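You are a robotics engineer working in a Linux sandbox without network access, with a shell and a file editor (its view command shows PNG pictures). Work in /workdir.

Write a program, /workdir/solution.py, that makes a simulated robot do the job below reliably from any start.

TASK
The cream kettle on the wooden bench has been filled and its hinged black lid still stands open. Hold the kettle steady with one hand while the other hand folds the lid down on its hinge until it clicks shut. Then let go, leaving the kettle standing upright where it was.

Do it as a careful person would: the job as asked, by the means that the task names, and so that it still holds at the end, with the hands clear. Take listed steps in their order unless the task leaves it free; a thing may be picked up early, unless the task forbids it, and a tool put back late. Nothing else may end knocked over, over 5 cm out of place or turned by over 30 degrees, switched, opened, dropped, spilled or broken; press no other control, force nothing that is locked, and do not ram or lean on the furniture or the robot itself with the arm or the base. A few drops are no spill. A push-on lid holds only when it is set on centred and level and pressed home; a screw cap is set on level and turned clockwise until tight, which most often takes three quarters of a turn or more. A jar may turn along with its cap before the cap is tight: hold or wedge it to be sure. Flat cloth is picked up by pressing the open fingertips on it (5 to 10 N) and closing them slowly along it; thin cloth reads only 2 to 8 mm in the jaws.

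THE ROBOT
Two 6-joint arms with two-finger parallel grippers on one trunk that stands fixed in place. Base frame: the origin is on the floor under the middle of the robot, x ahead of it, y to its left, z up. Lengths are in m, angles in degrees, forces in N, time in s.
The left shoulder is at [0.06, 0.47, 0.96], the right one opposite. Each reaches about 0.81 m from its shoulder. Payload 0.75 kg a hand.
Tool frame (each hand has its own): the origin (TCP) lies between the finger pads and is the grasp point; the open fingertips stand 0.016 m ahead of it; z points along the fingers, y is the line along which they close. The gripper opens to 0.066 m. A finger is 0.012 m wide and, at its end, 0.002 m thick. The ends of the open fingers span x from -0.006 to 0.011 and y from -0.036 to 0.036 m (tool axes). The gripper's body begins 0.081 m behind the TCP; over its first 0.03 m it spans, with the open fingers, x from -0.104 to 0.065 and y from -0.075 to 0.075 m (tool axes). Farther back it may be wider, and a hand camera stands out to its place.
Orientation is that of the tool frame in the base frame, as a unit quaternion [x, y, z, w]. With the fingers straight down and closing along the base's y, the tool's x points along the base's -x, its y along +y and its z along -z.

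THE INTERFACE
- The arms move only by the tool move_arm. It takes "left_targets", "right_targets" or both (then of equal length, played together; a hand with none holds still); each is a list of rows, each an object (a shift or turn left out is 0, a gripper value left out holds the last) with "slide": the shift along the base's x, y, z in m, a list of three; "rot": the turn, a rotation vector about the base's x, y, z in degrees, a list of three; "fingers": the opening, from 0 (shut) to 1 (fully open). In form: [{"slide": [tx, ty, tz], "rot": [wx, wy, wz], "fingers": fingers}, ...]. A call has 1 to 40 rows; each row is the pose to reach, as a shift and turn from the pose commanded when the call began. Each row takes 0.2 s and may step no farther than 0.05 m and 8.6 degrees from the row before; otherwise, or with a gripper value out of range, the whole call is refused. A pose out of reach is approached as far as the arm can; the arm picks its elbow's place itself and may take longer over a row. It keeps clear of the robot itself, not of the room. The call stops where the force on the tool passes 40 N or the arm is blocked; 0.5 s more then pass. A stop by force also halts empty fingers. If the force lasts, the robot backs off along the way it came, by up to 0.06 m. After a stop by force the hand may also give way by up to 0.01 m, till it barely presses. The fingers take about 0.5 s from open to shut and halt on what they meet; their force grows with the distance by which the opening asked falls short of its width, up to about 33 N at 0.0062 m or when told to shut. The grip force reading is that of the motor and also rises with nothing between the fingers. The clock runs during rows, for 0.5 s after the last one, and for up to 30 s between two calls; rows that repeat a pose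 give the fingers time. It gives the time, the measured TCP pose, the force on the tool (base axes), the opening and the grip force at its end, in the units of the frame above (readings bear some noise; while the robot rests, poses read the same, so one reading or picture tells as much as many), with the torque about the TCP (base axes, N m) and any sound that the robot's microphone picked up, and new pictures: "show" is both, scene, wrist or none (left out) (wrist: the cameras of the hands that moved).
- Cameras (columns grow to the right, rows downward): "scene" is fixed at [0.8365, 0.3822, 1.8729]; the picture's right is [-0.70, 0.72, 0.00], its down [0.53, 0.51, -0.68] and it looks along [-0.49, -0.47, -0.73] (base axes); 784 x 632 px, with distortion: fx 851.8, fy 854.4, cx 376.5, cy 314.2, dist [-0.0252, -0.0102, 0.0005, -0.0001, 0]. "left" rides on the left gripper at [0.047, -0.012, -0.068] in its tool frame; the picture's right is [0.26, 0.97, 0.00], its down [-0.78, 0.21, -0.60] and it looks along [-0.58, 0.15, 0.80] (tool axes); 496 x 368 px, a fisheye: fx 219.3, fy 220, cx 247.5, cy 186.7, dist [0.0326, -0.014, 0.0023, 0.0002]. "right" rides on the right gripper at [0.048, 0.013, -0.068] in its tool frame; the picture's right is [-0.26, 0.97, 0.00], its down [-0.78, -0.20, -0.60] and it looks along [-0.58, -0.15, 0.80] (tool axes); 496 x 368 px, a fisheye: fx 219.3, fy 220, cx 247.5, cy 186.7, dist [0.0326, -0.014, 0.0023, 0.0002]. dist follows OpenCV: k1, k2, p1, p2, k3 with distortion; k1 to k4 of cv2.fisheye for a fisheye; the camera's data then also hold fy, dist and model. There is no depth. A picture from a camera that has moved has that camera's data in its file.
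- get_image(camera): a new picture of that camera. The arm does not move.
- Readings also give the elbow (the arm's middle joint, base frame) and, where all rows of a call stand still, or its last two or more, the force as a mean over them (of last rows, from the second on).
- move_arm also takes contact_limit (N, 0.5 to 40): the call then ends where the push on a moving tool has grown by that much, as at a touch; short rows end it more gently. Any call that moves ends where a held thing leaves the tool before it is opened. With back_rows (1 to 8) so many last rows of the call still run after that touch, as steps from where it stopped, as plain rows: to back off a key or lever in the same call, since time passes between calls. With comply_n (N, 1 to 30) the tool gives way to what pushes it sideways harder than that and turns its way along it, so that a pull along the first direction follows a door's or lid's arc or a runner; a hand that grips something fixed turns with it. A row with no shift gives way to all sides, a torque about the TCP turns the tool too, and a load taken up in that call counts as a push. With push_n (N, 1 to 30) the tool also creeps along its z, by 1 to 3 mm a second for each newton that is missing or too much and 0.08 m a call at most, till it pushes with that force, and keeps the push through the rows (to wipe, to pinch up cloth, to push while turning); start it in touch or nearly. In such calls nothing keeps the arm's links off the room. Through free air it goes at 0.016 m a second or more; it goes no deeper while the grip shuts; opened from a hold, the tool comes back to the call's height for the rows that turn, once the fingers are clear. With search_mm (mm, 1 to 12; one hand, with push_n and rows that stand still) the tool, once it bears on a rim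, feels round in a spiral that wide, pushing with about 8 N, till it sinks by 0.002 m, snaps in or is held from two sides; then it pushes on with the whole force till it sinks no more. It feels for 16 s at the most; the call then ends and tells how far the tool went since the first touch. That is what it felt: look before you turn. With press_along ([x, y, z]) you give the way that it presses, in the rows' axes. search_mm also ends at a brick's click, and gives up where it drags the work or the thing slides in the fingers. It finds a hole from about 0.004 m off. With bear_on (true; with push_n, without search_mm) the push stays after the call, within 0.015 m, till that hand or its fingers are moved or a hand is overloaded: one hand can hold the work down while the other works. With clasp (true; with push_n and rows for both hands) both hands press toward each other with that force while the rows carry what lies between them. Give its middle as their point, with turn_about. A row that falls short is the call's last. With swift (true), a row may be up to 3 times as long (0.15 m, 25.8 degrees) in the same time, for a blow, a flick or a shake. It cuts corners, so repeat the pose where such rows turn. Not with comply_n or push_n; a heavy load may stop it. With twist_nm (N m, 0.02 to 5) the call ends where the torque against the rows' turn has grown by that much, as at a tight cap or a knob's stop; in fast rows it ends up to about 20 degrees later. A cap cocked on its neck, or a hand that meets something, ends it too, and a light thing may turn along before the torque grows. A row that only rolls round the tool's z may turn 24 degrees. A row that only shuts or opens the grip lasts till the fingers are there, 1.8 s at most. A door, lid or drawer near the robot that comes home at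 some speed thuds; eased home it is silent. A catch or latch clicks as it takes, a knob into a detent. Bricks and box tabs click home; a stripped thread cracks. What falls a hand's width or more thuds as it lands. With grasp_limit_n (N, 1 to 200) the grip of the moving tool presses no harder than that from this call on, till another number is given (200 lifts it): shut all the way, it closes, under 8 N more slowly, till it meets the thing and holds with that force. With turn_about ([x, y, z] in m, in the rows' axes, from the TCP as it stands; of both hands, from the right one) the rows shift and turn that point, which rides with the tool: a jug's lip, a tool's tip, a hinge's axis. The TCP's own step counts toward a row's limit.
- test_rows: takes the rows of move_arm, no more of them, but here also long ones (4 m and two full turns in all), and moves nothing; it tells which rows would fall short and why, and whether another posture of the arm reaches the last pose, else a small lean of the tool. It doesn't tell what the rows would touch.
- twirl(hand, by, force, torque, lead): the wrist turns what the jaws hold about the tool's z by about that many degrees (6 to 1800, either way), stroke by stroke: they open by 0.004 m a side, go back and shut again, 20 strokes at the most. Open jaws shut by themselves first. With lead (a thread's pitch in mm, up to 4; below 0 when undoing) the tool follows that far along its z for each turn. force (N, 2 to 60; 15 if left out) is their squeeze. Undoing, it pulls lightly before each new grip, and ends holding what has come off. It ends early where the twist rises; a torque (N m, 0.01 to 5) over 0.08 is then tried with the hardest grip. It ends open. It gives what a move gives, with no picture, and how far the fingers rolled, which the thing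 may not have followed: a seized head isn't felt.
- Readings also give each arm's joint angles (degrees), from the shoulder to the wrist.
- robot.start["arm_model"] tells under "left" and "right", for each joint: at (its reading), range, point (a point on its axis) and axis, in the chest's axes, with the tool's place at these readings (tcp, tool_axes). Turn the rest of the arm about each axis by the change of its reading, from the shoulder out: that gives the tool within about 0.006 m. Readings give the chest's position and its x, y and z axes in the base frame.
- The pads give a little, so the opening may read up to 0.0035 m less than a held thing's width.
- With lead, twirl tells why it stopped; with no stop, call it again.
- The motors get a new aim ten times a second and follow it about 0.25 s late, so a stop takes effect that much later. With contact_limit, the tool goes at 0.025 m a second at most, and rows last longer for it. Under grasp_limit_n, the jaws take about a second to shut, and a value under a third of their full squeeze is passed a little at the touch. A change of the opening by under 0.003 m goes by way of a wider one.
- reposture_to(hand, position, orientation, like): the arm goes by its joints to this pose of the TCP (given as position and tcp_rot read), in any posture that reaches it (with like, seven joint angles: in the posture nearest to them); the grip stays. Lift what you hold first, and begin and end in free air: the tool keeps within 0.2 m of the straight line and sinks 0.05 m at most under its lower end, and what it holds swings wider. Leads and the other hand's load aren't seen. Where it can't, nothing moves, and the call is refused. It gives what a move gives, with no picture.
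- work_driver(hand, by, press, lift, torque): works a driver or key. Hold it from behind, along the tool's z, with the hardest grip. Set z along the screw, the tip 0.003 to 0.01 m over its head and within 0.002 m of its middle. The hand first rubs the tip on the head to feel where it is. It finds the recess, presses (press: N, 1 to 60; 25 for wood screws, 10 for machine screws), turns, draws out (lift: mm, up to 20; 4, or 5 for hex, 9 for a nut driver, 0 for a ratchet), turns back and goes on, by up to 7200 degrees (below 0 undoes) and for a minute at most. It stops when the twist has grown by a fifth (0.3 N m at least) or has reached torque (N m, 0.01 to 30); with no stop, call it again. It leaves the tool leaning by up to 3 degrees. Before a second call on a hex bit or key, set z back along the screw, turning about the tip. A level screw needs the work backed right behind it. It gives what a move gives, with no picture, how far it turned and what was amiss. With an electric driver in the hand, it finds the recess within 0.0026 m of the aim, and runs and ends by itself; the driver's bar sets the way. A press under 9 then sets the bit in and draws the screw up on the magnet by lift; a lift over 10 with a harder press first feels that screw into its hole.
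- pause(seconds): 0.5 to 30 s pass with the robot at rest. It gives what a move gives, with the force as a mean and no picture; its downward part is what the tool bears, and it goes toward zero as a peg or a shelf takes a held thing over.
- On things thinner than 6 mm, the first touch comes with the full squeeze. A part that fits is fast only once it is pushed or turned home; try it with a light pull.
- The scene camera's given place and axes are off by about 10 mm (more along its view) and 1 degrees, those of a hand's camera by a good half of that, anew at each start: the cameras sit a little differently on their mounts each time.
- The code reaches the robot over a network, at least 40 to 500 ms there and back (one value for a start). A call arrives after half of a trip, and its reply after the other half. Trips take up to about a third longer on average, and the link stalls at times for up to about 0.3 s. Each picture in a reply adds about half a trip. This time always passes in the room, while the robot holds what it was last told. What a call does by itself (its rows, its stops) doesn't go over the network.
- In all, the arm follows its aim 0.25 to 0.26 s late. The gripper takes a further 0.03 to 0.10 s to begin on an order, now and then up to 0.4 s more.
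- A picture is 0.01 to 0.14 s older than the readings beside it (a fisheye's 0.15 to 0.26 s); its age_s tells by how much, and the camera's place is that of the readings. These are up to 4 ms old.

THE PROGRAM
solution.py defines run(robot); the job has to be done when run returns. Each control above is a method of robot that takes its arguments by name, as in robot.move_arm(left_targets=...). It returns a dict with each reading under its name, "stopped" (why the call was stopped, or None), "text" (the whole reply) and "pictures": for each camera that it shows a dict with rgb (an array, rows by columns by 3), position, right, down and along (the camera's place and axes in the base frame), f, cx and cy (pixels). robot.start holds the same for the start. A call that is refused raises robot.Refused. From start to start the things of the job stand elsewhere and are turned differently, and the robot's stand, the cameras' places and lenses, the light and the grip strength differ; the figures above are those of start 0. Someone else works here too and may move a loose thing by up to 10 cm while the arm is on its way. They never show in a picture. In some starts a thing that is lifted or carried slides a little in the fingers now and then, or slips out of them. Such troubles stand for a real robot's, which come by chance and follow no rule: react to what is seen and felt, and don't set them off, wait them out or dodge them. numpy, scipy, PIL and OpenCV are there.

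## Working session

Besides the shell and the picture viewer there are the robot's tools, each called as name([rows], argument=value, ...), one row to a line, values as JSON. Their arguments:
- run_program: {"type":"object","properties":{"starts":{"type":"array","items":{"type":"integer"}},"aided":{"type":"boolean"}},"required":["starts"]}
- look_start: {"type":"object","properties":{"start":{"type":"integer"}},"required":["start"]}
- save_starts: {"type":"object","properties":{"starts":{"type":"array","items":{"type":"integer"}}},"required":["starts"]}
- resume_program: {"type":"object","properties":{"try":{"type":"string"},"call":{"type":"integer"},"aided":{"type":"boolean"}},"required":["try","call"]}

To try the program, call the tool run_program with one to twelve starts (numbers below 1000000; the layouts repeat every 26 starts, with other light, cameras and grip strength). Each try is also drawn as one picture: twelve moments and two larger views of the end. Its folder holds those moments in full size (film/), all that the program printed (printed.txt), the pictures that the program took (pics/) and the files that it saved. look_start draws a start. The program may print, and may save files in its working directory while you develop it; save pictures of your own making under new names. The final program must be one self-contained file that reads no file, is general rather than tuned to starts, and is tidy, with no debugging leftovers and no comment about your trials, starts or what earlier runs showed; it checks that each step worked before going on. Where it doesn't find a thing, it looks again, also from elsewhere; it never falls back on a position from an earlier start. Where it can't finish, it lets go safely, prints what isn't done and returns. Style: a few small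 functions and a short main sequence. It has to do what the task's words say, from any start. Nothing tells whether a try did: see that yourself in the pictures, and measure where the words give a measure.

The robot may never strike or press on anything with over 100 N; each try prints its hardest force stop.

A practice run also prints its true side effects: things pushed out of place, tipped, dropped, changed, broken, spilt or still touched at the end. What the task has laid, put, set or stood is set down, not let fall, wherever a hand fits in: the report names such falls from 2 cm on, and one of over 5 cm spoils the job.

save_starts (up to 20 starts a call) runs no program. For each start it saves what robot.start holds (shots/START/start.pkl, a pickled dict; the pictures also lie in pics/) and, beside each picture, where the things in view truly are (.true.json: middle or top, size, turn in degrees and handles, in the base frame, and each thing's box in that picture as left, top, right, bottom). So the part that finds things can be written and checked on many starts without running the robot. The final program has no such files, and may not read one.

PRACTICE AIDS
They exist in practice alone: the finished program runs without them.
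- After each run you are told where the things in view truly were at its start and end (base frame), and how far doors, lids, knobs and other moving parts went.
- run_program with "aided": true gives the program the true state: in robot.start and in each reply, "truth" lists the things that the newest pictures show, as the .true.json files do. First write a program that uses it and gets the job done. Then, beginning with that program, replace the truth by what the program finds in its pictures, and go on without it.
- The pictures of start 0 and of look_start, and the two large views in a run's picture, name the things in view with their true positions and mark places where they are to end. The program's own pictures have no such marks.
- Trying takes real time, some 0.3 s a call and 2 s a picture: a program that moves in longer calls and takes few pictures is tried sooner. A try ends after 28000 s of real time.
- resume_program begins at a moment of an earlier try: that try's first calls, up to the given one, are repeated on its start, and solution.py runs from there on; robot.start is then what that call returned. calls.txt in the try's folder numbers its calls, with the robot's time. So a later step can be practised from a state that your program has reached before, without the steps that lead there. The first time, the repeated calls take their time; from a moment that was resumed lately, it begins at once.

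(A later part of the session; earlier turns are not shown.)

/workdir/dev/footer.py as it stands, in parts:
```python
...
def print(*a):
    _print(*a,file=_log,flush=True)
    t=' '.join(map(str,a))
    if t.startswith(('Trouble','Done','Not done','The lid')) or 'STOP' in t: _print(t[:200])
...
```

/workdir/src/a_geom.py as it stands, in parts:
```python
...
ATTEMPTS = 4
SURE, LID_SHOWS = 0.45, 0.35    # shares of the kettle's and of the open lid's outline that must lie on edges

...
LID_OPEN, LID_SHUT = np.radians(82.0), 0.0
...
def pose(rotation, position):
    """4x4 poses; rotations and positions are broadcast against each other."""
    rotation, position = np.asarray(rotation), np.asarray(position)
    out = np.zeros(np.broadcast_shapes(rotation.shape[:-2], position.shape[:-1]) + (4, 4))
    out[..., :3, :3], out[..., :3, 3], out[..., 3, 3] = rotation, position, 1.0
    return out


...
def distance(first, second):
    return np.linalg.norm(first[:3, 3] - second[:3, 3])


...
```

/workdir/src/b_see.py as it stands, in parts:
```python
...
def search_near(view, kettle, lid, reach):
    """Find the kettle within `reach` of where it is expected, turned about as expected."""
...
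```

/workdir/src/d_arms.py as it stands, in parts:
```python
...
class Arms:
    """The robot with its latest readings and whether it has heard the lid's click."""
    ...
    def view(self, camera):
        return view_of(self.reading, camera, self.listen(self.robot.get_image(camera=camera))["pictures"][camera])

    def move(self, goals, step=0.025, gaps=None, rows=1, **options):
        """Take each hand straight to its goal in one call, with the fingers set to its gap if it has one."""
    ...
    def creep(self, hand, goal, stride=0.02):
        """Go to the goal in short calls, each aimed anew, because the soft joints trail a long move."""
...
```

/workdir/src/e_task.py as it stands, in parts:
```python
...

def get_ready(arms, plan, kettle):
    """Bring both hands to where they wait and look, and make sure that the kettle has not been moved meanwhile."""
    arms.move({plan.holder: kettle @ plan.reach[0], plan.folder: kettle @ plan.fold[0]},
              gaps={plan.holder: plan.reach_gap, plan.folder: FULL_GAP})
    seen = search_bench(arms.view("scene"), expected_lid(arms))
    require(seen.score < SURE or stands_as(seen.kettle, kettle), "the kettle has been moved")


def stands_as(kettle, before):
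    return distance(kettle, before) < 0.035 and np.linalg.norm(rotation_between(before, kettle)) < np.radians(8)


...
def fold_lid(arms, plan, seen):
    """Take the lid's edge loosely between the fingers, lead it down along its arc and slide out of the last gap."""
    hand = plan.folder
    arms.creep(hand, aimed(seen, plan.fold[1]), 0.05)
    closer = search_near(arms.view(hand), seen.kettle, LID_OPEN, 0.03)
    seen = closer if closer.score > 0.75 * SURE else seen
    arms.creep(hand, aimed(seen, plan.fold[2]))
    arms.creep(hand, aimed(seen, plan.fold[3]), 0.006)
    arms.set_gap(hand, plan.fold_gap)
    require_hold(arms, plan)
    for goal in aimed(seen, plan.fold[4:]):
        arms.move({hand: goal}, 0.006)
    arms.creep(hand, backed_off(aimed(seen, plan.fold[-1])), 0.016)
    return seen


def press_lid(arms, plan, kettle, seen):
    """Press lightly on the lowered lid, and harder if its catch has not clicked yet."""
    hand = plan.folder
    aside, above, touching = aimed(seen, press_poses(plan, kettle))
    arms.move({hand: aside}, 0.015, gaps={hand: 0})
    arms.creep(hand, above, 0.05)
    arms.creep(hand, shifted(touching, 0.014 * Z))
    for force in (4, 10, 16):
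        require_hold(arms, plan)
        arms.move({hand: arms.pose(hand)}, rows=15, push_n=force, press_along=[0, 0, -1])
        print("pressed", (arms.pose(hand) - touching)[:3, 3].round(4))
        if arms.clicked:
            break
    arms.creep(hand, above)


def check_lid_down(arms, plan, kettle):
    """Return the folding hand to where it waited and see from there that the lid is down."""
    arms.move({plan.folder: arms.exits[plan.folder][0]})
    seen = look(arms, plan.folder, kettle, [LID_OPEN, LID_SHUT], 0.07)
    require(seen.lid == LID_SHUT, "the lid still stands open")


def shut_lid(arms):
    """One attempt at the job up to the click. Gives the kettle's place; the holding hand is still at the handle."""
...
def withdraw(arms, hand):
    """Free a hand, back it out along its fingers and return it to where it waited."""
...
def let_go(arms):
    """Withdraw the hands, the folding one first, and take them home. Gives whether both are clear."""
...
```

```bash
cd /workdir && cat src/b_see.py dev/footer.py dev/brief.py build.sh; ls; ls dev
```

```text
# ---------------------------------------------------------------- seeing

BASE, SIDE, RIM, GRIP, LID = range(5)
DIRECTIONS = 16


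@dataclass
class Outline:
    """Points of the kettle's visible edges, with their tangents and the way from the dark to the light side."""
    points: np.ndarray
    tangents: np.ndarray
    outward: np.ndarray
    parts: np.ndarray

    def only(self, keep):
        return Outline(self.points[keep], self.tangents[keep], self.outward[keep], self.parts[keep])


def silhouette(points, eye, count):
    """The edge that the convex hull of points shows to the eye."""
    rays, middle = points - eye, points.mean(0)
    ahead = unit(middle - eye)
    flat = rays / (rays @ ahead)[:, None] @ null_space(ahead[None])
    corners = cv2.convexHull(flat.astype(np.float32), returnPoints=False).ravel()
    line = resample(points[np.r_[corners, corners[0]]], count + 1)[:-1]
    tangents = unit(np.roll(line, -1, 0) - np.roll(line, 1, 0))
    outward = unit(np.cross(tangents, line - eye))
    return line, tangents, outward * np.sign(((line - middle) * outward).sum(-1))[:, None]


def lid_solid(profile, middle, lid):
    """Points of a round part of the lid, from its profile and the place of its middle along the lid."""
    along, normal = lid_axes(lid)
    (radius, height), around = np.array(profile).T[..., None, None], np.radians(np.arange(0, 360, 10))[:, None]
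    points = (np.minimum(middle + radius * np.cos(around), LID_FRONT) * along + radius * np.sin(around) * Y
              + height * normal)
    return HINGE + points.reshape(-1, 3)


def body_edges(eye):
    around = np.linspace(-np.pi, np.pi, 60, endpoint=False)
    radial = np.stack([np.cos(around), np.sin(around), 0 * around], axis=1)
    front = radial[(radial * unit(eye - BODY_RADII[0] * radial)).sum(-1) > 0.12]
    spout = SPOUT_LENGTH * np.exp(-((np.pi - np.abs(around)) / 0.307) ** 2)
    rim = radial * (RIM_RADIUS + spout)[:, None] + RIM_HEIGHT * Z
    edges = [(BASE, front * BODY_RADII[0], np.cross(Z, front), front - Z),
             (BASE, front * BODY_RADII[0] + FOOT_TOP * Z, np.cross(Z, front), 0 * front + Z),
             (RIM, rim, unit(np.roll(rim, -1, 0) - np.roll(rim, 1, 0)), radial)]
    z = np.linspace(0.02, 0.17, 16)
    radius = np.interp(z, BODY_HEIGHTS, BODY_RADII)
    slope = np.gradient(radius, z)
    graze = np.arccos(np.clip((radius + slope * (eye[2] - z)) / np.hypot(eye[0], eye[1]), -1, 1))
    for sign in (1, -1):
        out = about(Z, np.arctan2(eye[1], eye[0]) + sign * graze)[..., 0]
        edges.append((SIDE, out * radius[:, None] + np.outer(z, Z), out * slope[:, None] + Z, out))
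    return edges


def fitting_edges(eye, lid):
    tangents = unit(np.gradient(HANDLE, axis=0))
    across = unit(np.cross(tangents, HANDLE - eye))
    edges = [(GRIP, HANDLE + HANDLE_RADIUS * out, tangents, out) for out in (across, -across)]
    return edges + [(LID, *silhouette(lid_solid(LID_PROFILE, LID_MIDDLE, lid), eye, 50)),
                    (LID, *silhouette(lid_solid(KNOB_PROFILE, KNOB_ALONG, lid), eye, 10))]


def outline(eye, lid):
    """The edges that the kettle shows to an eye in its frame, without those that lie black on black."""
    edges = body_edges(eye) + fitting_edges(eye, lid)
    found = Outline(*(np.concatenate([edge[i] for edge in edges]) for i in (1, 2, 3)),
                    np.concatenate([np.full(len(edge[1]), edge[0]) for edge in edges]))
    toward = np.arange(-0.2, 0.2, 0.005)
    rays = (found.points + 0.0035 * unit(found.outward))[:, None] + unit(eye - found.points)[:, None] * toward[:, None]
    black = np.minimum(to_handle(rays), to_lid(rays, lid)) < 0
    before = toward > 0.004
    hidden = (black | (to_body(rays) < 0) & (found.parts != BASE)[:, None])[:, before].any(1)
    return found.only(~hidden & ~(black.any(1) & (found.parts >= RIM)))


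class View:
    """A picture with its camera and its edges. The camera's turn is uncertain about `pivot`, by `wobble` radians."""

    def __init__(self, picture, pivot, wobble, balls):
        self.picture, self.pivot, self.wobble, self.balls = picture, np.asarray(pivot), wobble, balls
        self.eye = np.asarray(picture["position"], float)
        self.axes = np.array([picture["right"], picture["down"], picture["along"]], float)
        colour = np.log(cv2.GaussianBlur(picture["rgb"].astype(np.float32), (0, 0), 0.9) + 30)
        layers = colour.mean(2), 2.5 * (colour[..., 2] - colour[..., 0])
        self.slopes = np.array([np.gradient(layer)[::-1] for layer in layers])
        self.size = np.array(colour.shape[1::-1])

    def project(self, points):
        x, y, z = np.moveaxis((points - self.eye) @ self.axes.T, -1, 0)
        k = self.picture["dist"]
        if self.picture["model"] == "fisheye":
            side = np.hypot(x, y) + 1e-9
            angle = np.arctan2(side, z)
            scale = angle * np.polyval([k[3], k[2], k[1], k[0], 1], angle ** 2) / side
            x, y = x * scale, y * scale
        else:
            x, y = np.clip(np.array([x, y]) / np.maximum(z, 1e-3), -1, 1)
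            square = x * x + y * y
            scale = np.polyval([k[4], k[1], k[0], 1], square)
            x, y = (x * scale + 2 * k[2] * x * y + k[3] * (square + 2 * x * x),
                    y * scale + 2 * k[3] * x * y + k[2] * (square + 2 * y * y))
        return np.stack([self.picture["f"] * x + self.picture["cx"], self.picture["fy"] * y + self.picture["cy"]], -1)

    def sees(self, points):
        """Whether points lie inside the picture and not behind one of the robot's arms."""
        pixels = self.project(points)
        inside = ((pixels > 3) & (pixels < self.size - 4)).all(-1)
        if self.picture["model"] == "fisheye":
            inside &= np.linalg.norm(pixels - self.size / 2, axis=-1) < 0.48 * self.size[0]
        centres, radii = self.balls
        depth = unit(points - self.eye) @ (centres - self.eye).T
        miss = ((centres - self.eye) ** 2).sum(-1) - depth ** 2
        nearer = (depth > 0) & (depth < np.linalg.norm(points - self.eye, axis=-1)[:, None] + radii)
        return inside & ~(nearer & (miss < radii ** 2)).any(-1)

    def edges_of(self, kettle, lid):
        """The outline that a kettle at this pose shows in the picture."""
        found = outline((self.eye - kettle[:3, 3]) @ kettle[:3, :3], lid)
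        return found.only(self.sees(carry(kettle, found.points)))

    def normals(self, kettle, edges):
        pixels, ahead, out = (self.project(carry(kettle, edges.points + 0.001 * step))
                              for step in (0, edges.tangents, edges.outward))
        normals = unit(ahead - pixels)[:, ::-1] * [1, -1]
        return pixels, normals * np.where(((out - pixels) * normals).sum(-1) < 0, -1, 1)[:, None]

    def profiles(self, kettle, edges, offsets):
        """How steeply, and how cleanly along the normal, the picture changes at offsets from the outline."""
        pixels, normals = self.normals(kettle, edges)
        spots = pixels[:, None] + normals[:, None] * offsets[:, None]
        slopes = np.array([[map_coordinates(s, [spots[..., 1], spots[..., 0]], order=1) for s in layer]
                           for layer in self.slopes])
        rise, sizes = np.einsum("lkno,nk->lno", slopes, normals), np.hypot(slopes[:, 0], slopes[:, 1])
        side = (edges.parts == SIDE)[:, None]
        rise = np.where(side, np.hypot(*rise), np.maximum(rise[0], 0))
        return pixels, normals, rise, edge_quality(rise, np.where(side, np.hypot(*sizes), sizes[0]))

    def edge_maps(self, slack):
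        """For each direction, how much better than usual an edge is within `slack` pixels: dark to light, then any."""
        sizes, maps = np.hypot(self.slopes[:, 0], self.slopes[:, 1]), np.empty((2, DIRECTIONS, *self.size[::-1]), "f")
        for index, angle in enumerate(np.arange(DIRECTIONS) * 2 * np.pi / DIRECTIONS):
            rise = self.slopes[:, 0] * float(np.cos(angle)) + self.slopes[:, 1] * float(np.sin(angle))
            for kind, quality in enumerate([edge_quality(np.maximum(rise[0], 0), sizes[0]),
                                            edge_quality(np.hypot(*rise), np.hypot(*sizes))]):
                near = cv2.dilate(cv2.blur(quality, (3, 3)), np.ones((2 * slack + 1,) * 2))
                maps[kind, index] = near - 0.7 * cv2.blur(near, (41, 41))
        return maps


def edge_quality(rise, size):
    return (rise / (size + 1e-6)) ** 6 * size ** 2 / (size ** 2 + 0.025 ** 2)


def shift_scores(view, maps, kettle, edges, shifts):
    """How well the outline matches the edge maps for each shift of the kettle."""
    _, normals = view.normals(kettle, edges)
    direction = np.round(np.arctan2(normals[:, 1], normals[:, 0]) * DIRECTIONS / (2 * np.pi)).astype(int) % DIRECTIONS
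    pixels = np.round(view.project(carry(kettle, edges.points) + shifts[:, None])).astype(int)
    inside = ((pixels >= 0) & (pixels < view.size)).all(-1)
    column, row = np.moveaxis(np.clip(pixels, 0, view.size - 1), -1, 0)
    return (maps[(edges.parts == SIDE) * 1, direction, row, column] * inside).sum(-1) / (len(normals) + 30)


def grid(*axes):
    return np.stack(np.meshgrid(*axes), -1).reshape(-1, len(axes))


def peaks(places, scores, count, spacing):
    """Indices of the best places that lie `spacing` apart."""
    chosen, scores = [], scores.copy()
    for _ in range(count):
        chosen.append(scores.argmax())
        scores[np.linalg.norm(places - places[chosen[-1]], axis=-1) < spacing] = -np.inf
    return chosen


@dataclass
class Sighting:
    """The upright kettle with its lid's angle, and the turn by which the camera is truly off its reading."""
    kettle: np.ndarray
    lid: float
    twist: np.ndarray
    score: float = 0.0          # the share of the outline that lies on edges, less where little of it is in view
    lid_score: float = 0.0      # the same for the lid alone


def as_read(view, state):
    """Where the camera, taken at its reading, sees the kettle of a state (x, y, z, yaw, the camera's twist)."""
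    back = turn(-state[4:])
    return pose(back @ about(Z, state[3]), view.pivot + back @ (state[:3] - view.pivot))


def refine(view, state, lid, expected, spread):
    """Pull the outline onto the picture's edges. `expected` and `spread` are the prior of (x, y, z, yaw)."""
    state, expected, spread = state.copy(), np.r_[expected, 0, 0, 0], np.r_[spread, [view.wobble] * 3]
    for round_, reach in enumerate([9, 8, 7, 6, 5, 4, 3, 3, 2, 2]):
        kettle = as_read(view, state)
        if round_ % 3 == 0:
            edges = view.edges_of(kettle, lid)
        if len(edges.parts) < 25:
            return Sighting(kettle, lid, state[4:])
        offsets = np.arange(-reach, reach + 0.1, 0.25)
        pixels, normals, rise, quality = view.profiles(kettle, edges, offsets)
        crest = (rise >= np.roll(rise, 1, 1)) & (rise > np.roll(rise, -1, 1)) & (np.abs(offsets) < reach)
        merit = crest * quality * rise ** 0.3 * np.exp(-(offsets / reach) ** 2)
        best = merit.argmax(1)
        miss, trust = offsets[best], (crest * quality)[np.arange(len(best)), best]
        slopes = np.array([((view.project(carry(as_read(view, state + step), edges.points)) - pixels) * normals).sum(-1)
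                           for step in 1e-4 * np.eye(7)]).T / 1e-4
        change = np.zeros(7)
        for _ in range(3):
            weight = trust / (1 + ((miss - slopes @ change) / (0.35 * reach)) ** 2) / (0.6 * reach) ** 2
            change = np.linalg.solve(slopes.T @ (slopes * weight[:, None]) + np.diag(spread ** -2),
                                     slopes.T @ (miss * weight) + (expected - state) / spread ** 2)
        state += change
    match, on_lid = edge_match(view, as_read(view, state), edges), edges.parts == LID
    return Sighting(pose(about(Z, state[3]), state[:3]), lid, state[4:],
                    match.sum() / (len(match) + 20), match[on_lid].sum() / (on_lid.sum() + 3))


def edge_match(view, kettle, edges):
    """For each point of the outline, how well it lies on the crest of an edge (0 to 1)."""
    offsets = np.arange(-4, 4.1, 0.5)
    _, _, rise, quality = view.profiles(kettle, edges, offsets)
    near = np.abs(offsets) <= 1.0
    return quality[:, near].max(1) * (rise[:, near].max(1) / (rise.max(1) + 1e-6)) ** 2


def search_bench(view, lid):
    """Find the kettle anywhere on the bench: first its round body, then its turn."""
    maps, places, scores = view.edge_maps(2), [], []
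    tile = grid(*[np.arange(-0.075, 0.075, 0.006)] * 2, [0])
    for x, y in grid(np.arange(0.3, 0.8, 0.15), np.arange(-0.45, 0.5, 0.15)):
        kettle = standing(x, y, np.arctan2(y - view.eye[1], x - view.eye[0]))
        edges = outline((view.eye - kettle[:3, 3]) @ kettle[:3, :3], lid)
        places.append(kettle[:3, 3] + tile)
        scores.append(shift_scores(view, maps, kettle, edges.only(edges.parts <= RIM), tile))
    places, guesses = np.concatenate(places), []
    nudges = grid(*[np.arange(-0.012, 0.013, 0.004)] * 2, [0])
    for place in places[peaks(places, np.concatenate(scores), 6, 0.025)]:
        for yaw in np.radians(np.arange(0, 360, 8)):
            kettle = standing(place[0], place[1], yaw)
            local = shift_scores(view, maps, kettle, view.edges_of(kettle, lid), nudges)
            guesses.append(np.r_[place + nudges[local.argmax()], yaw, local.max()])
    guesses = np.array(guesses)
    sightings = [refine(view, np.r_[guess[:4], 0, 0, 0], lid, guess[:4], [0.05, 0.05, 0.012, 0.3])
                 for guess in guesses[peaks(guesses[:, :4] * [1, 1, 1, 0.12], guesses[:, 4], 8, 0.015)]]
    return best_of(sightings)


def best_of(sightings):
    return max(sightings, key=lambda sighting: sighting.score)


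def search_near(view, kettle, lid, reach):
    """Find the kettle within `reach` of where it is expected, turned about as expected."""
    span = np.linspace(-reach, reach, 19)
    shifts = grid(span, span, span * min(1, 0.045 / reach))
    scores = shift_scores(view, view.edge_maps(4), kettle, view.edges_of(kettle, lid), shifts)
    expected = np.r_[kettle[:3, 3], yaw_of(kettle)]
    starts = [np.zeros(3), *shifts[peaks(shifts, scores, 6, 0.4 * reach)]]
    return best_of(refine(view, np.r_[expected + np.r_[shift, 0], 0, 0, 0], lid, expected, [reach, reach, 0.02, 0.03])
                   for shift in starts)


def view_of(reading, camera, picture):
    """The view of a camera, with the arms' places taken from the reading."""
    balls = [arm_balls(hand, tool_pose(reading, hand), reading[hand + "_finger_gap"]) for hand in OTHER]
    if camera == "scene":
        return View(picture, picture["position"], 0.012, [np.concatenate(part) for part in zip(*balls)])
    own = list(OTHER).index(camera)
    balls[own] = balls[own][0][:FINGERS], balls[own][1][:FINGERS]
    return View(picture, reading[camera + "_position"], 0.06, [np.concatenate(part) for part in zip(*balls)])


def tool_pose(reading, hand):
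    return pose(Rotation.from_quat(reading[hand + "_tcp_rot"]).as_matrix(), reading[hand + "_position"])


# ======== development logger
import pickle as _pk, sys as _sys
_G={'truth':None,'views':[]}
_print=print;_log=open('log.txt','w')
def print(*a):
    _print(*a,file=_log,flush=True)
    t=' '.join(map(str,a))
    if t.startswith(('Trouble','Done','Not done','The lid')) or 'STOP' in t: _print(t[:200])
def _tk():
    if not _G['truth']: return None
    k=_G['truth'];yaw=np.radians(k['yaw'])
    return standing(k['centre'][0]-.0315*np.cos(yaw),k['centre'][1]-.0315*np.sin(yaw),yaw)
def _note(r):
    out=_note0(r)
    if out==_G.get('last'): return ''
    _G['last']=out;return out
def _note0(r):
    out=''
    for t in r.get('truth') or []:
        if t['name']=='kettle': _G['truth']=t;out+=f" K{t['centre'][:2]} {t['yaw']} tilt{t['tilt']}"
        if t['name']=='kettle lid': out+=f" lid {t['now']}"
    return out
_move=Arms.move
def _lmove(self,goals,*a,**k):
    try: _move(self,goals,*a,**k)
    finally:
        r=self.reading;fr=_sys._getframe(1);nm=fr.f_code.co_name
        if nm in('creep','set_gap'): fr=fr.f_back;nm=fr.f_code.co_name+'.'+nm[0]
        s=f"t={r['clock']:5.1f} L{fr.f_lineno}:{nm}"
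        for h,p in goals.items():
            s+=f" {h[0]} e={np.round((self.pose(h)-p)[:3,3]*1000).astype(int)} r={np.degrees(np.linalg.norm(rotation_between(p,self.pose(h)))):.1f} F={np.round(r[h+'_wrist_force']).astype(int)} g={r[h+'_finger_gap']}"
        print(s+(f" STOP {r['stopped']}" if r['stopped'] else '')+(f" HEARD {r['heard']}" if r.get('heard') else '')+_note(r))
Arms.move=_lmove
_view_of=view_of
def view_of(reading,camera,picture):
    v=_view_of(reading,camera,picture);v.camera=camera;v.n=len(_G['views'])
    _G['views'].append(dict(reading={k:x for k,x in reading.items() if k not in('pictures','text','truth')},camera=camera,picture=picture,calls=[]))
    return v
def _wrap(fn):
    def w(view,*a,**k):
        s=fn(view,*a,**k);K=_tk()
        _G['views'][view.n]['calls'].append((fn.__name__,[x.__dict__ if isinstance(x,Sighting) else x for x in a],k,s.__dict__,K))
        ref=f"err={np.round((s.kettle-K)[:3,3]*1000).astype(int)} dyaw={(np.degrees(yaw_of(s.kettle)-yaw_of(K))+180)%360-180:.1f}" if K is not None else f"at={np.round(s.kettle[:3,3],3)} yaw={np.degrees(yaw_of(s.kettle)):.1f}"
        print(f"      v{view.n} {view.camera} {fn.__name__} {ref} tw={np.degrees(s.twist).round(1)} sc={s.score:.2f} lid={np.degrees(s.lid):.0f}:{s.lid_score:.2f}")
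        return s
    return w
search_bench=_wrap(search_bench);search_near=_wrap(search_near)
class _Proxy:
    def __init__(s,r): s._r=r
    def __getattr__(s,k): return getattr(s._r,k)
    def get_image(s,**k):
        r=s._r.get_image(**k);n=_note(r)
        if n: print('      truth',n)
        return r
_run=run
def run(robot):
    print('start',_note(robot.start))
    try: _run(_Proxy(robot))
    finally: _pk.dump(_G['views'],open('views.pkl','wb'))
import sys,glob,re
for d in sorted(sum((glob.glob(f'/workdir/runs/{a}*') for a in sys.argv[1:]),[]),key=lambda d:(d.split('/')[-1][:3],int(d.split('start')[1]))):
    L=open(d+'/log.txt').read().splitlines()
    sc=[m.group(1)[0]+m.group(2)[1:]+('/'+m.group(4)[1:] if m.group(3)=='82' else 's') for l in L if (m:=re.search(r'v\d+ (\w+) .*sc=([\d.]+) lid=(\d+):([\d.]+)',l))]
    lids=[m.group(1) for l in L if (m:=re.search(r' lid (-?[\d.]+)',l))];lids=[x for i,x in enumerate(lids) if i==0 or abs(float(x)-float(lids[i-1]))>.5]
    F=max(sum(float(x)**2 for x in f.split())**.5 for l in L for f in re.findall(r'F=\[([^\]]*)\]',l))
    E=max(sum(float(x)**2 for x in f.split())**.5 for l in L if ':get_ready' not in l and ':tried' not in l for f in re.findall(r' e=\[([^\]]*)\]',l))
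    tilt=max([int(x) for l in L for x in re.findall(r'tilt(\d+)',l)] or [0])
    g=[re.search(r'g=([\d.]+)',l).group(1) for l in L if 'take_handle.s' in l]
    print(d.split('/')[-1],' '.join(sc),'\n    lid',' '.join(f'{float(x):.0f}' for x in lids),f'Fmax={F:.0f} emax={E:.0f} tilt={tilt} grip={g}',[l[8:] for l in L if l.startswith('pressed')],[re.search(r'HEARD (\S+)',l).group(1)+'@'+re.search(r':(\S+)',l).group(1) for l in L if 'HEARD' in l],L[-1][:30])
cd /workdir
cat src/a_geom.py src/b_see.py src/c_plan.py src/d_arms.py src/e_task.py > solution.py
if [ "$1" = dev ]; then cat dev/footer.py >> solution.py; fi
python3 -m py_compile solution.py
__pycache__
build.sh
dev
pics
runs
shots
solution.py
src
start0
brief.py
brief.sh
c_plan_push.py
exp1.py
exp2.py
footer.py
grip.py
lib.py
lidfit.py
m1.png
m2.png
mont.py
shape.pkl
shape.py
shapefit.py
show.py
showm.py
src_v1
thand.py
tips.py
tlow.py
tplan.py
tscene.py
tscores.py
tshut.py
ttransit.py
ttransit2.py
zoom.py
```

```bash
cd /workdir && python3 dev/brief.py 009 010; cat runs/010*start0/log.txt | cut -c1-170
```

```text
start  K[0.466, -0.013] -176.0 tilt0 lid 81.8
      v0 scene search_bench err=[-26  -8 -16] dyaw=0.9 tw=[-0.2  0.4  0. ] sc=0.78 lid=82:0.73
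t=  9.2 L720:get_ready l e=[ 0  2 -6] r=1.3 F=[ 1 20 -6] g=0.066 r e=[-1 -3 -4] r=1.1 F=[-16  -4  -9] g=0.066
      v1 scene search_bench err=[-27  -7 -16] dyaw=0.9 tw=[-0.2  0.5  0. ] sc=0.78 lid=82:0.75
      v2 left search_near err=[  4  20 -11] dyaw=1.2 tw=[-0.2 -3.8 -1.3] sc=0.72 lid=82:0.59
t= 15.9 L737:take_handle.c l e=[-2 -5 -8] r=0.9 F=[  0 -18   4] g=0.066
t= 17.8 L737:take_handle.c l e=[ 0 -1 -5] r=0.3 F=[  4 -19   1] g=0.066
t= 18.6 L737:take_handle.c l e=[ 1  0 -4] r=0.7 F=[ 1 -6 -5] g=0.066
t= 19.5 L737:take_handle.c l e=[1 2 0] r=0.5 F=[ 3 -6 -4] g=0.066
      v3 left search_near err=[  0  20 -14] dyaw=1.4 tw=[ 0.3 -2.1 -1. ] sc=0.66 lid=82:0.47
t= 22.3 L737:take_handle.c l e=[-3  2 21] r=2.3 F=[-1 -3  6] g=0.066
t= 23.6 L737:take_handle.c l e=[0 1 0] r=0.5 F=[-2  1  3] g=0.066
      v4 left search_near err=[  6  20 -10] dyaw=1.8 tw=[ 0.8 -3.2 -1.3] sc=0.61 lid=82:0.48
t= 25.8 L737:take_handle.c l e=[ 0  4 -5] r=1.1 F=[-6 18 -2] g=0.066
t= 27.1 L737:take_handle.c l e=[ 0 -1  0] r=0.2 F=[-7 19 -2] g=0.066
t= 28.4 L737:take_handle.c l e=[-1  0 -1] r=0.2 F=[-8 19 -2] g=0.066
t= 29.6 L738:take_handle.s l e=[1 0 0] r=0.2 F=[-7 14  0] g=0.0214
      v5 right search_near err=[ 2 -3 -3] dyaw=0.6 tw=[-0.7  3.9  1.5] sc=0.70 lid=82:0.58
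      v5 right search_near err=[ 7 -6 -3] dyaw=0.8 tw=[-1.   3.5  0.6] sc=0.62 lid=0:0.20
t= 32.7 L749:fold_lid.c r e=[ 0 -1  0] r=0.4 F=[6 1 7] g=0.066
t= 33.8 L749:fold_lid.c r e=[1 0 0] r=0.5 F=[6 0 6] g=0.066
t= 34.9 L749:fold_lid.c r e=[-2  0  1] r=0.2 F=[ 3 -1  6] g=0.066
t= 36.0 L749:fold_lid.c r e=[1 1 1] r=0.2 F=[3 0 6] g=0.066
t= 37.1 L749:fold_lid.c r e=[ 0  1 -1] r=0.2 F=[4 0 6] g=0.066
t= 38.2 L749:fold_lid.c r e=[0 0 1] r=0.2 F=[3 0 6] g=0.066
t= 39.2 L749:fold_lid.c r e=[1 1 0] r=0.4 F=[ 2 -1  5] g=0.066
      v6 right search_near err=[13 27 -7] dyaw=1.0 tw=[ 1.6  2.2 -1.3] sc=0.44 lid=82:0.57
t= 41.4 L752:fold_lid.c r e=[ 0  0 -5] r=0.6 F=[-16  -8  -3] g=0.066
t= 42.7 L752:fold_lid.c r e=[-1  0  0] r=0.3 F=[-16  -8  -3] g=0.066
t= 44.0 L752:fold_lid.c r e=[0 0 0] r=0.2 F=[-17  -9  -2] g=0.066
t= 45.2 L752:fold_lid.c r e=[ 1 -1  0] r=0.3 F=[-16 -10  -4] g=0.066
t= 46.5 L752:fold_lid.c r e=[0 0 0] r=0.2 F=[-17 -12  -2] g=0.066 K[0.466, -0.013] -176.0 tilt0 lid 82.0
t= 47.4 L753:fold_lid.c r e=[-2  1  0] r=0.3 F=[-18 -12  -3] g=0.066
t= 48.3 L753:fold_lid.c r e=[-2  1 -1] r=0.2 F=[-13  -7   0] g=0.066 K[0.466, -0.013] -176.0 tilt0 lid 81.5
t= 49.4 L754:fold_lid.s r e=[ 2 -1  1] r=0.2 F=[-16  -9   0] g=0.0281 K[0.466, -0.013] -176.0 tilt0 lid 61.1
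t= 50.4 L757:fold_lid r e=[-1  0 -1] r=0.3 F=[-19 -10  -4] g=0.0281 K[0.466, -0.013] -176.0 tilt0 lid 54.1
t= 51.5 L757:fold_lid r e=[ 1  0 -1] r=0.5 F=[-20 -11  -4] g=0.0281 K[0.466, -0.013] -176.0 tilt0 lid 45.3
t= 52.5 L757:fold_lid r e=[1 0 0] r=0.4 F=[-21 -10  -3] g=0.0281 K[0.466, -0.014] -176.0 tilt0 lid 38.9
t= 53.6 L757:fold_lid r e=[-2  0  1] r=0.3 F=[-18 -11  -2] g=0.0281 K[0.466, -0.014] -176.0 tilt0 lid 34.1
t= 54.9 L757:fold_lid r e=[ 1 -1  4] r=0.5 F=[-21 -12   1] g=0.0276 K[0.466, -0.014] -176.0 tilt0 lid 26.5
t= 56.1 L757:fold_lid r e=[ 1 -4 13] r=2.5 F=[ 2 -1 10] g=0.0274 K[0.466, -0.014] -176.0 tilt0 lid 22.7
t= 57.2 L758:fold_lid.c r e=[ 0  5 -2] r=1.1 F=[20 11 12] g=0.0264 K[0.466, -0.014] -176.0 tilt0 lid 19.4
t= 58.5 L758:fold_lid.c r e=[ 2  2 -9] r=1.4 F=[22 12  9] g=0.0269 K[0.466, -0.014] -176.0 tilt0 lid 12.3
t= 59.8 L758:fold_lid.c r e=[  1   0 -13] r=1.3 F=[23 11  2] g=0.0276 K[0.466, -0.014] -176.0 tilt0 lid 4.8
t= 61.0 L758:fold_lid.c r e=[  2   0 -13] r=1.4 F=[14  6 -4] g=0.0281 HEARD click K[0.466, -0.014] -176.0 tilt0 lid -0.0
t= 62.1 L758:fold_lid.c r e=[ 0 -1  0] r=0.2 F=[21  7 -2] g=0.0281
t= 64.6 L766:press_lid r e=[ 2 -1 -2] r=2.2 F=[ 0  0 -9] g=0.0
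t= 66.2 L767:press_lid.c r e=[-8 -3 23] r=2.1 F=[-22 -14 -11] g=0.0
t= 68.1 L767:press_lid.c r e=[ 2 -1 -1] r=0.3 F=[-23 -17  -9] g=0.0
t= 69.2 L768:press_lid.c r e=[ 5  1 -5] r=0.8 F=[25 14 13] g=0.0
t= 70.0 L768:press_lid.c r e=[ 3  0 -5] r=0.3 F=[25 15 10] g=0.0
t= 70.9 L768:press_lid.c r e=[ 1 -1 -5] r=0.6 F=[27 15 10] g=0.0
t= 74.6 L771:press_lid r e=[-2 -2  0] r=0.8 F=[26 14 13] g=0.0
pressed [-0.001  -0.003   0.0096]
t= 75.6 L775:press_lid.c r e=[-5 -2  3] r=0.5 F=[-24 -19 -11] g=0.0 K[0.466, -0.014] -176.0 tilt0 lid 9.1
t= 76.7 L775:press_lid.c r e=[ 0  0 -1] r=0.5 F=[-25 -21 -13] g=0.0 K[0.466, -0.013] -176.0 tilt0 lid 10.5
t= 79.2 L780:check_lid_down r e=[ 4  9 -7] r=2.4 F=[20  5  6] g=0.0 HEARD click K[0.466, -0.013] -176.0 tilt0 lid -0.0
      v7 right search_near err=[10 -6 -3] dyaw=1.0 tw=[-0.9  3.4 -0.3] sc=0.58 lid=82:0.04
      v7 right search_near err=[10 -6 -3] dyaw=1.0 tw=[-0.9  3.4 -0.3] sc=0.66 lid=0:0.50
t= 81.9 L811:withdraw r e=[-1  0  2] r=0.8 F=[20  6  8] g=0.0
t= 83.2 L808:withdraw.s l e=[0 0 0] r=0.2 F=[-2  7  0] g=0.0658
t= 84.2 L810:withdraw.c l e=[  2  -2 -10] r=1.0 F=[  7 -17  -1] g=0.0658
t= 85.5 L810:withdraw.c l e=[ 0 -2 -3] r=0.9 F=[  8 -20  -1] g=0.0658
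t= 86.8 L810:withdraw.c l e=[ 0 -1 -1] r=0.2 F=[  7 -22   1] g=0.0658
t= 87.8 L810:withdraw.c l e=[1 1 2] r=0.5 F=[  6 -19   0] g=0.0658
t= 89.5 L811:withdraw l e=[-2  1  0] r=0.6 F=[ 1  6 -8] g=0.0658
t= 94.2 L675:tried l e=[-2  1 17] r=2.5 F=[-10   0 -13] g=0.0658 r e=[-2 -1 11] r=2.9 F=[ 6  1 -1] g=0.0
      v8 scene search_bench err=[ -3  -4 -18] dyaw=0.5 tw=[-0.1 -0.8 -0. ] sc=0.72 lid=0:0.72
Done: the lid is shut.Traceback (most recent call last):
  File "/workdir/dev/brief.py", line 3, in <module>
    L=open(d+'/log.txt').read().splitlines()
      ~~~~^^^^^^^^^^^^^^
FileNotFoundError: [Errno 2] No such file or directory: '/workdir/runs/009_start2/log.txt'
```

```bash
cd /workdir && sed -i "s#^    L=open(d+'/log.txt')#    if not os.path.exists(d+'/log.txt'): continue\n    L=open(d+'/log.txt')#; s#^import sys,glob,re#import sys,glob,re,os#" dev/brief.py && python3 dev/brief.py 008 009 010; ls runs
```

```text
010_start0 s.78/.73 s.78/.75 l.72/.59 l.66/.47 l.61/.48 r.70/.58 r.62s r.44/.57 r.58/.04 r.66s s.72s 
    lid 82 61 54 45 39 34 26 23 19 12 5 -0 9 10 -0 Fmax=35 emax=25 tilt=0 grip=['0.0214'] ['[-0.001  -0.003   0.0096]'] ['click@fold_lid.c', 'click@check_lid_down'] Done: the lid is shut.
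010_start5 s.77/.87 s.77/.86 r.64/.60 r.66/.61 r.63/.51 l.60/.53 l.47s l.63/.56 l.44/.03 l.50s s.75s 
    lid 82 49 41 30 20 11 12 -0 Fmax=27 emax=17 tilt=0 grip=['0.0189'] ['[0.001  0.0006 0.0041]'] ['click@fold_lid.c'] Done: the lid is shut.
010_start6 s.70/.65 s.70/.67 l.62/.62 l.67/.67 l.68/.66 r.64/.60 r.49s r.65/.72 r.47/.15 r.54s s.56s 
    lid 82 76 50 41 31 24 16 13 10 -0 Fmax=22 emax=15 tilt=0 grip=['0.0173'] ['[0.0006 0.0006 0.016 ]'] ['click@fold_lid.c'] The lid is shut; the kettle is
010_start7 s.80/.88 s.79/.87 r.65/.59 r.67/.60 r.65/.54 l.66/.75 l.55s l.62/.57 l.44/.19 l.58s s.75s 
    lid 82 75 44 37 27 19 11 8 -0 Fmax=21 emax=19 tilt=0 grip=['0.0202'] ['[ 0.0001 -0.0021 -0.0006]'] ['click@fold_lid.c'] Done: the lid is shut.
010_start8 s.73/.84 s.73/.84 r.69/.64 r.64/.57 r.61/.52 l.68/.76 l.51s l.61/.56 l.46/.06 l.53s s.62s 
    lid 82 81 65 46 37 28 20 12 14 -0 Fmax=24 emax=16 tilt=0 grip=['0.02'] ['[ 0.0007 -0.0009 -0.0009]'] ['click@fold_lid.c'] The lid is shut; the kettle is
010_start11 s.62/.56 s.62/.56 l.63/.76 l.65/.64 l.61/.62 r.69/.57 r.59s r.56/.40 r.57/.16 r.65s s.60s 
    lid 82 77 51 43 34 25 15 18 -0 Fmax=26 emax=18 tilt=0 grip=['0.0194'] ['[ 0.0008 -0.     -0.0022]'] ['click@fold_lid.c'] Done: the lid is shut.
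010_start12 s.62/.47 s.62/.45 r.64/.58 r.64/.59 r.67/.47 l.71/.74 l.54s l.63/.53 l.48/.05 l.59s s.64s 
    lid 82 81 51 42 32 23 14 17 -0 Fmax=28 emax=16 tilt=0 grip=['0.0199'] ['[ 0.0015 -0.0003 -0.0044]'] ['click@fold_lid.c'] Done: the lid is shut.
010_start13 s.75/.88 s.83/.86 l.70/.57 l.64/.51 l.60/.34 r.72/.81 r.54s r.66/.62 r.46/.04 r.60s s.65s 
    lid 82 79 52 42 32 23 13 16 -0 Fmax=27 emax=16 tilt=0 grip=['0.0224'] ['[0.0027 0.0005 0.0016]'] ['click@fold_lid.c'] Done: the lid is shut.
010_start14 s.72/.70 s.72/.71 l.70/.61 l.66/.71 l.67/.72 r.69/.58 r.61s r.45/.45 r.54/.01 r.65s s.72s 
    lid 82 77 60 51 42 36 28 24 20 12 2 -0 Fmax=28 emax=22 tilt=0 grip=['0.0197'] ['[ 0.0031 -0.0012  0.0061]'] ['click@fold_lid.c'] Done: the lid is shut.
010_start15 s.77/.87 s.77/.86 r.67/.60 r.65/.58 r.66/.52 l.66/.72 l.52s l.66/.64 l.41/.05 l.57s s.74s 
    lid 82 78 47 38 27 20 12 11 -0 Fmax=20 emax=16 tilt=0 grip=['0.0201'] ['[ 0.0013 -0.0008 -0.0014]'] ['click@fold_lid.c'] Done: the lid is shut.
003_start0
004_start0
006_start0
006_start9
007_start1
007_start10
008_start1
008_start10
009_start2
009_start24
009_start3
009_start4
010_start0
010_start11
010_start12
010_start13
010_start14
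010_start15
010_start5
010_start6
010_start7
010_start8
```

```bash
cd /workdir && cp -r src dev/src_v2 && python3 - <<'EOF'
import re
p='src/e_task.py'; s=open(p).read()
s=s.replace('''def get_ready(arms, plan, kettle):''','''def look_closer(arms, hand, seen):
    """A fresh sighting from nearer by if it is a clear one, else the earlier one."""
    closer = search_near(arms.view(hand), seen.kettle, seen.lid, 0.03)
    return closer if closer.score >= CLEAR else seen


def get_ready(arms, plan, kettle):''')
s=s.replace('''    closer = search_near(arms.view(hand), seen.kettle, LID_OPEN, 0.03)
    seen = closer if closer.score > 0.75 * SURE else seen
''','''    seen = look_closer(arms, hand, seen)
''')
s=s.replace('''        print("pressed", (arms.pose(hand) - touching)[:3, 3].round(4))
        if arms.clicked:
            break
    arms.creep(hand, above)
''','''        print("pressed", (arms.pose(hand) - touching)[:3, 3].round(4))
        if arms.clicked:
            break
''')
s=s.replace('''    """Return the folding hand to where it waited and see from there that the lid is down."""
    arms.move({plan.folder: arms.exits[plan.folder][0]})
''','''    """Withdraw the folding hand and see from there that the lid is down."""
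    withdraw(arms, plan.folder)
''')
s=s.replace("distance(kettle, before) < 0.035","distance(kettle, before) < 0.04")
i=s.index('def run(robot):')
s=s[:i]+'''def report(arms, kettle):
    seen = search_near(arms.view("scene"), kettle, LID_SHUT, 0.02)
    if seen.score >= SURE and stands_as(seen.kettle, kettle):
        print("Done: the lid is shut and the kettle stands where it was.")
    else:
        print("The lid is shut, but the kettle is not seen where it was.")


def run(robot):
    arms, kettle = Arms(robot), None
    for _ in range(ATTEMPTS):
        try:
            kettle = shut_lid(arms)
        except (Trouble, robot.Refused) as trouble:
            print(f"Trouble: {trouble}.")
        if not let_go(arms):
            print("Not done: a hand could not be drawn clear.")
            break
        if kettle is not None:
            report(arms, kettle)
            break
    if kettle is None:
        print("Not done: the lid is not known to be shut.")
'''
open(p,'w').write(s)
p='src/a_geom.py'; s=open(p).read()
s=s.replace('''SURE, LID_SHOWS = 0.45, 0.35    # shares of the kettle's and of the open lid's outline that must lie on edges''','''SURE, CLEAR = 0.45, 0.52    # shares of the kettle's outline that lie on edges in a usable and in a clear sighting
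LID_SHOWS = 0.35            # the share of the open lid's outline that does''')
open(p,'w').write(s)
EOF
sh build.sh dev && echo ok
```

```text
ok
```

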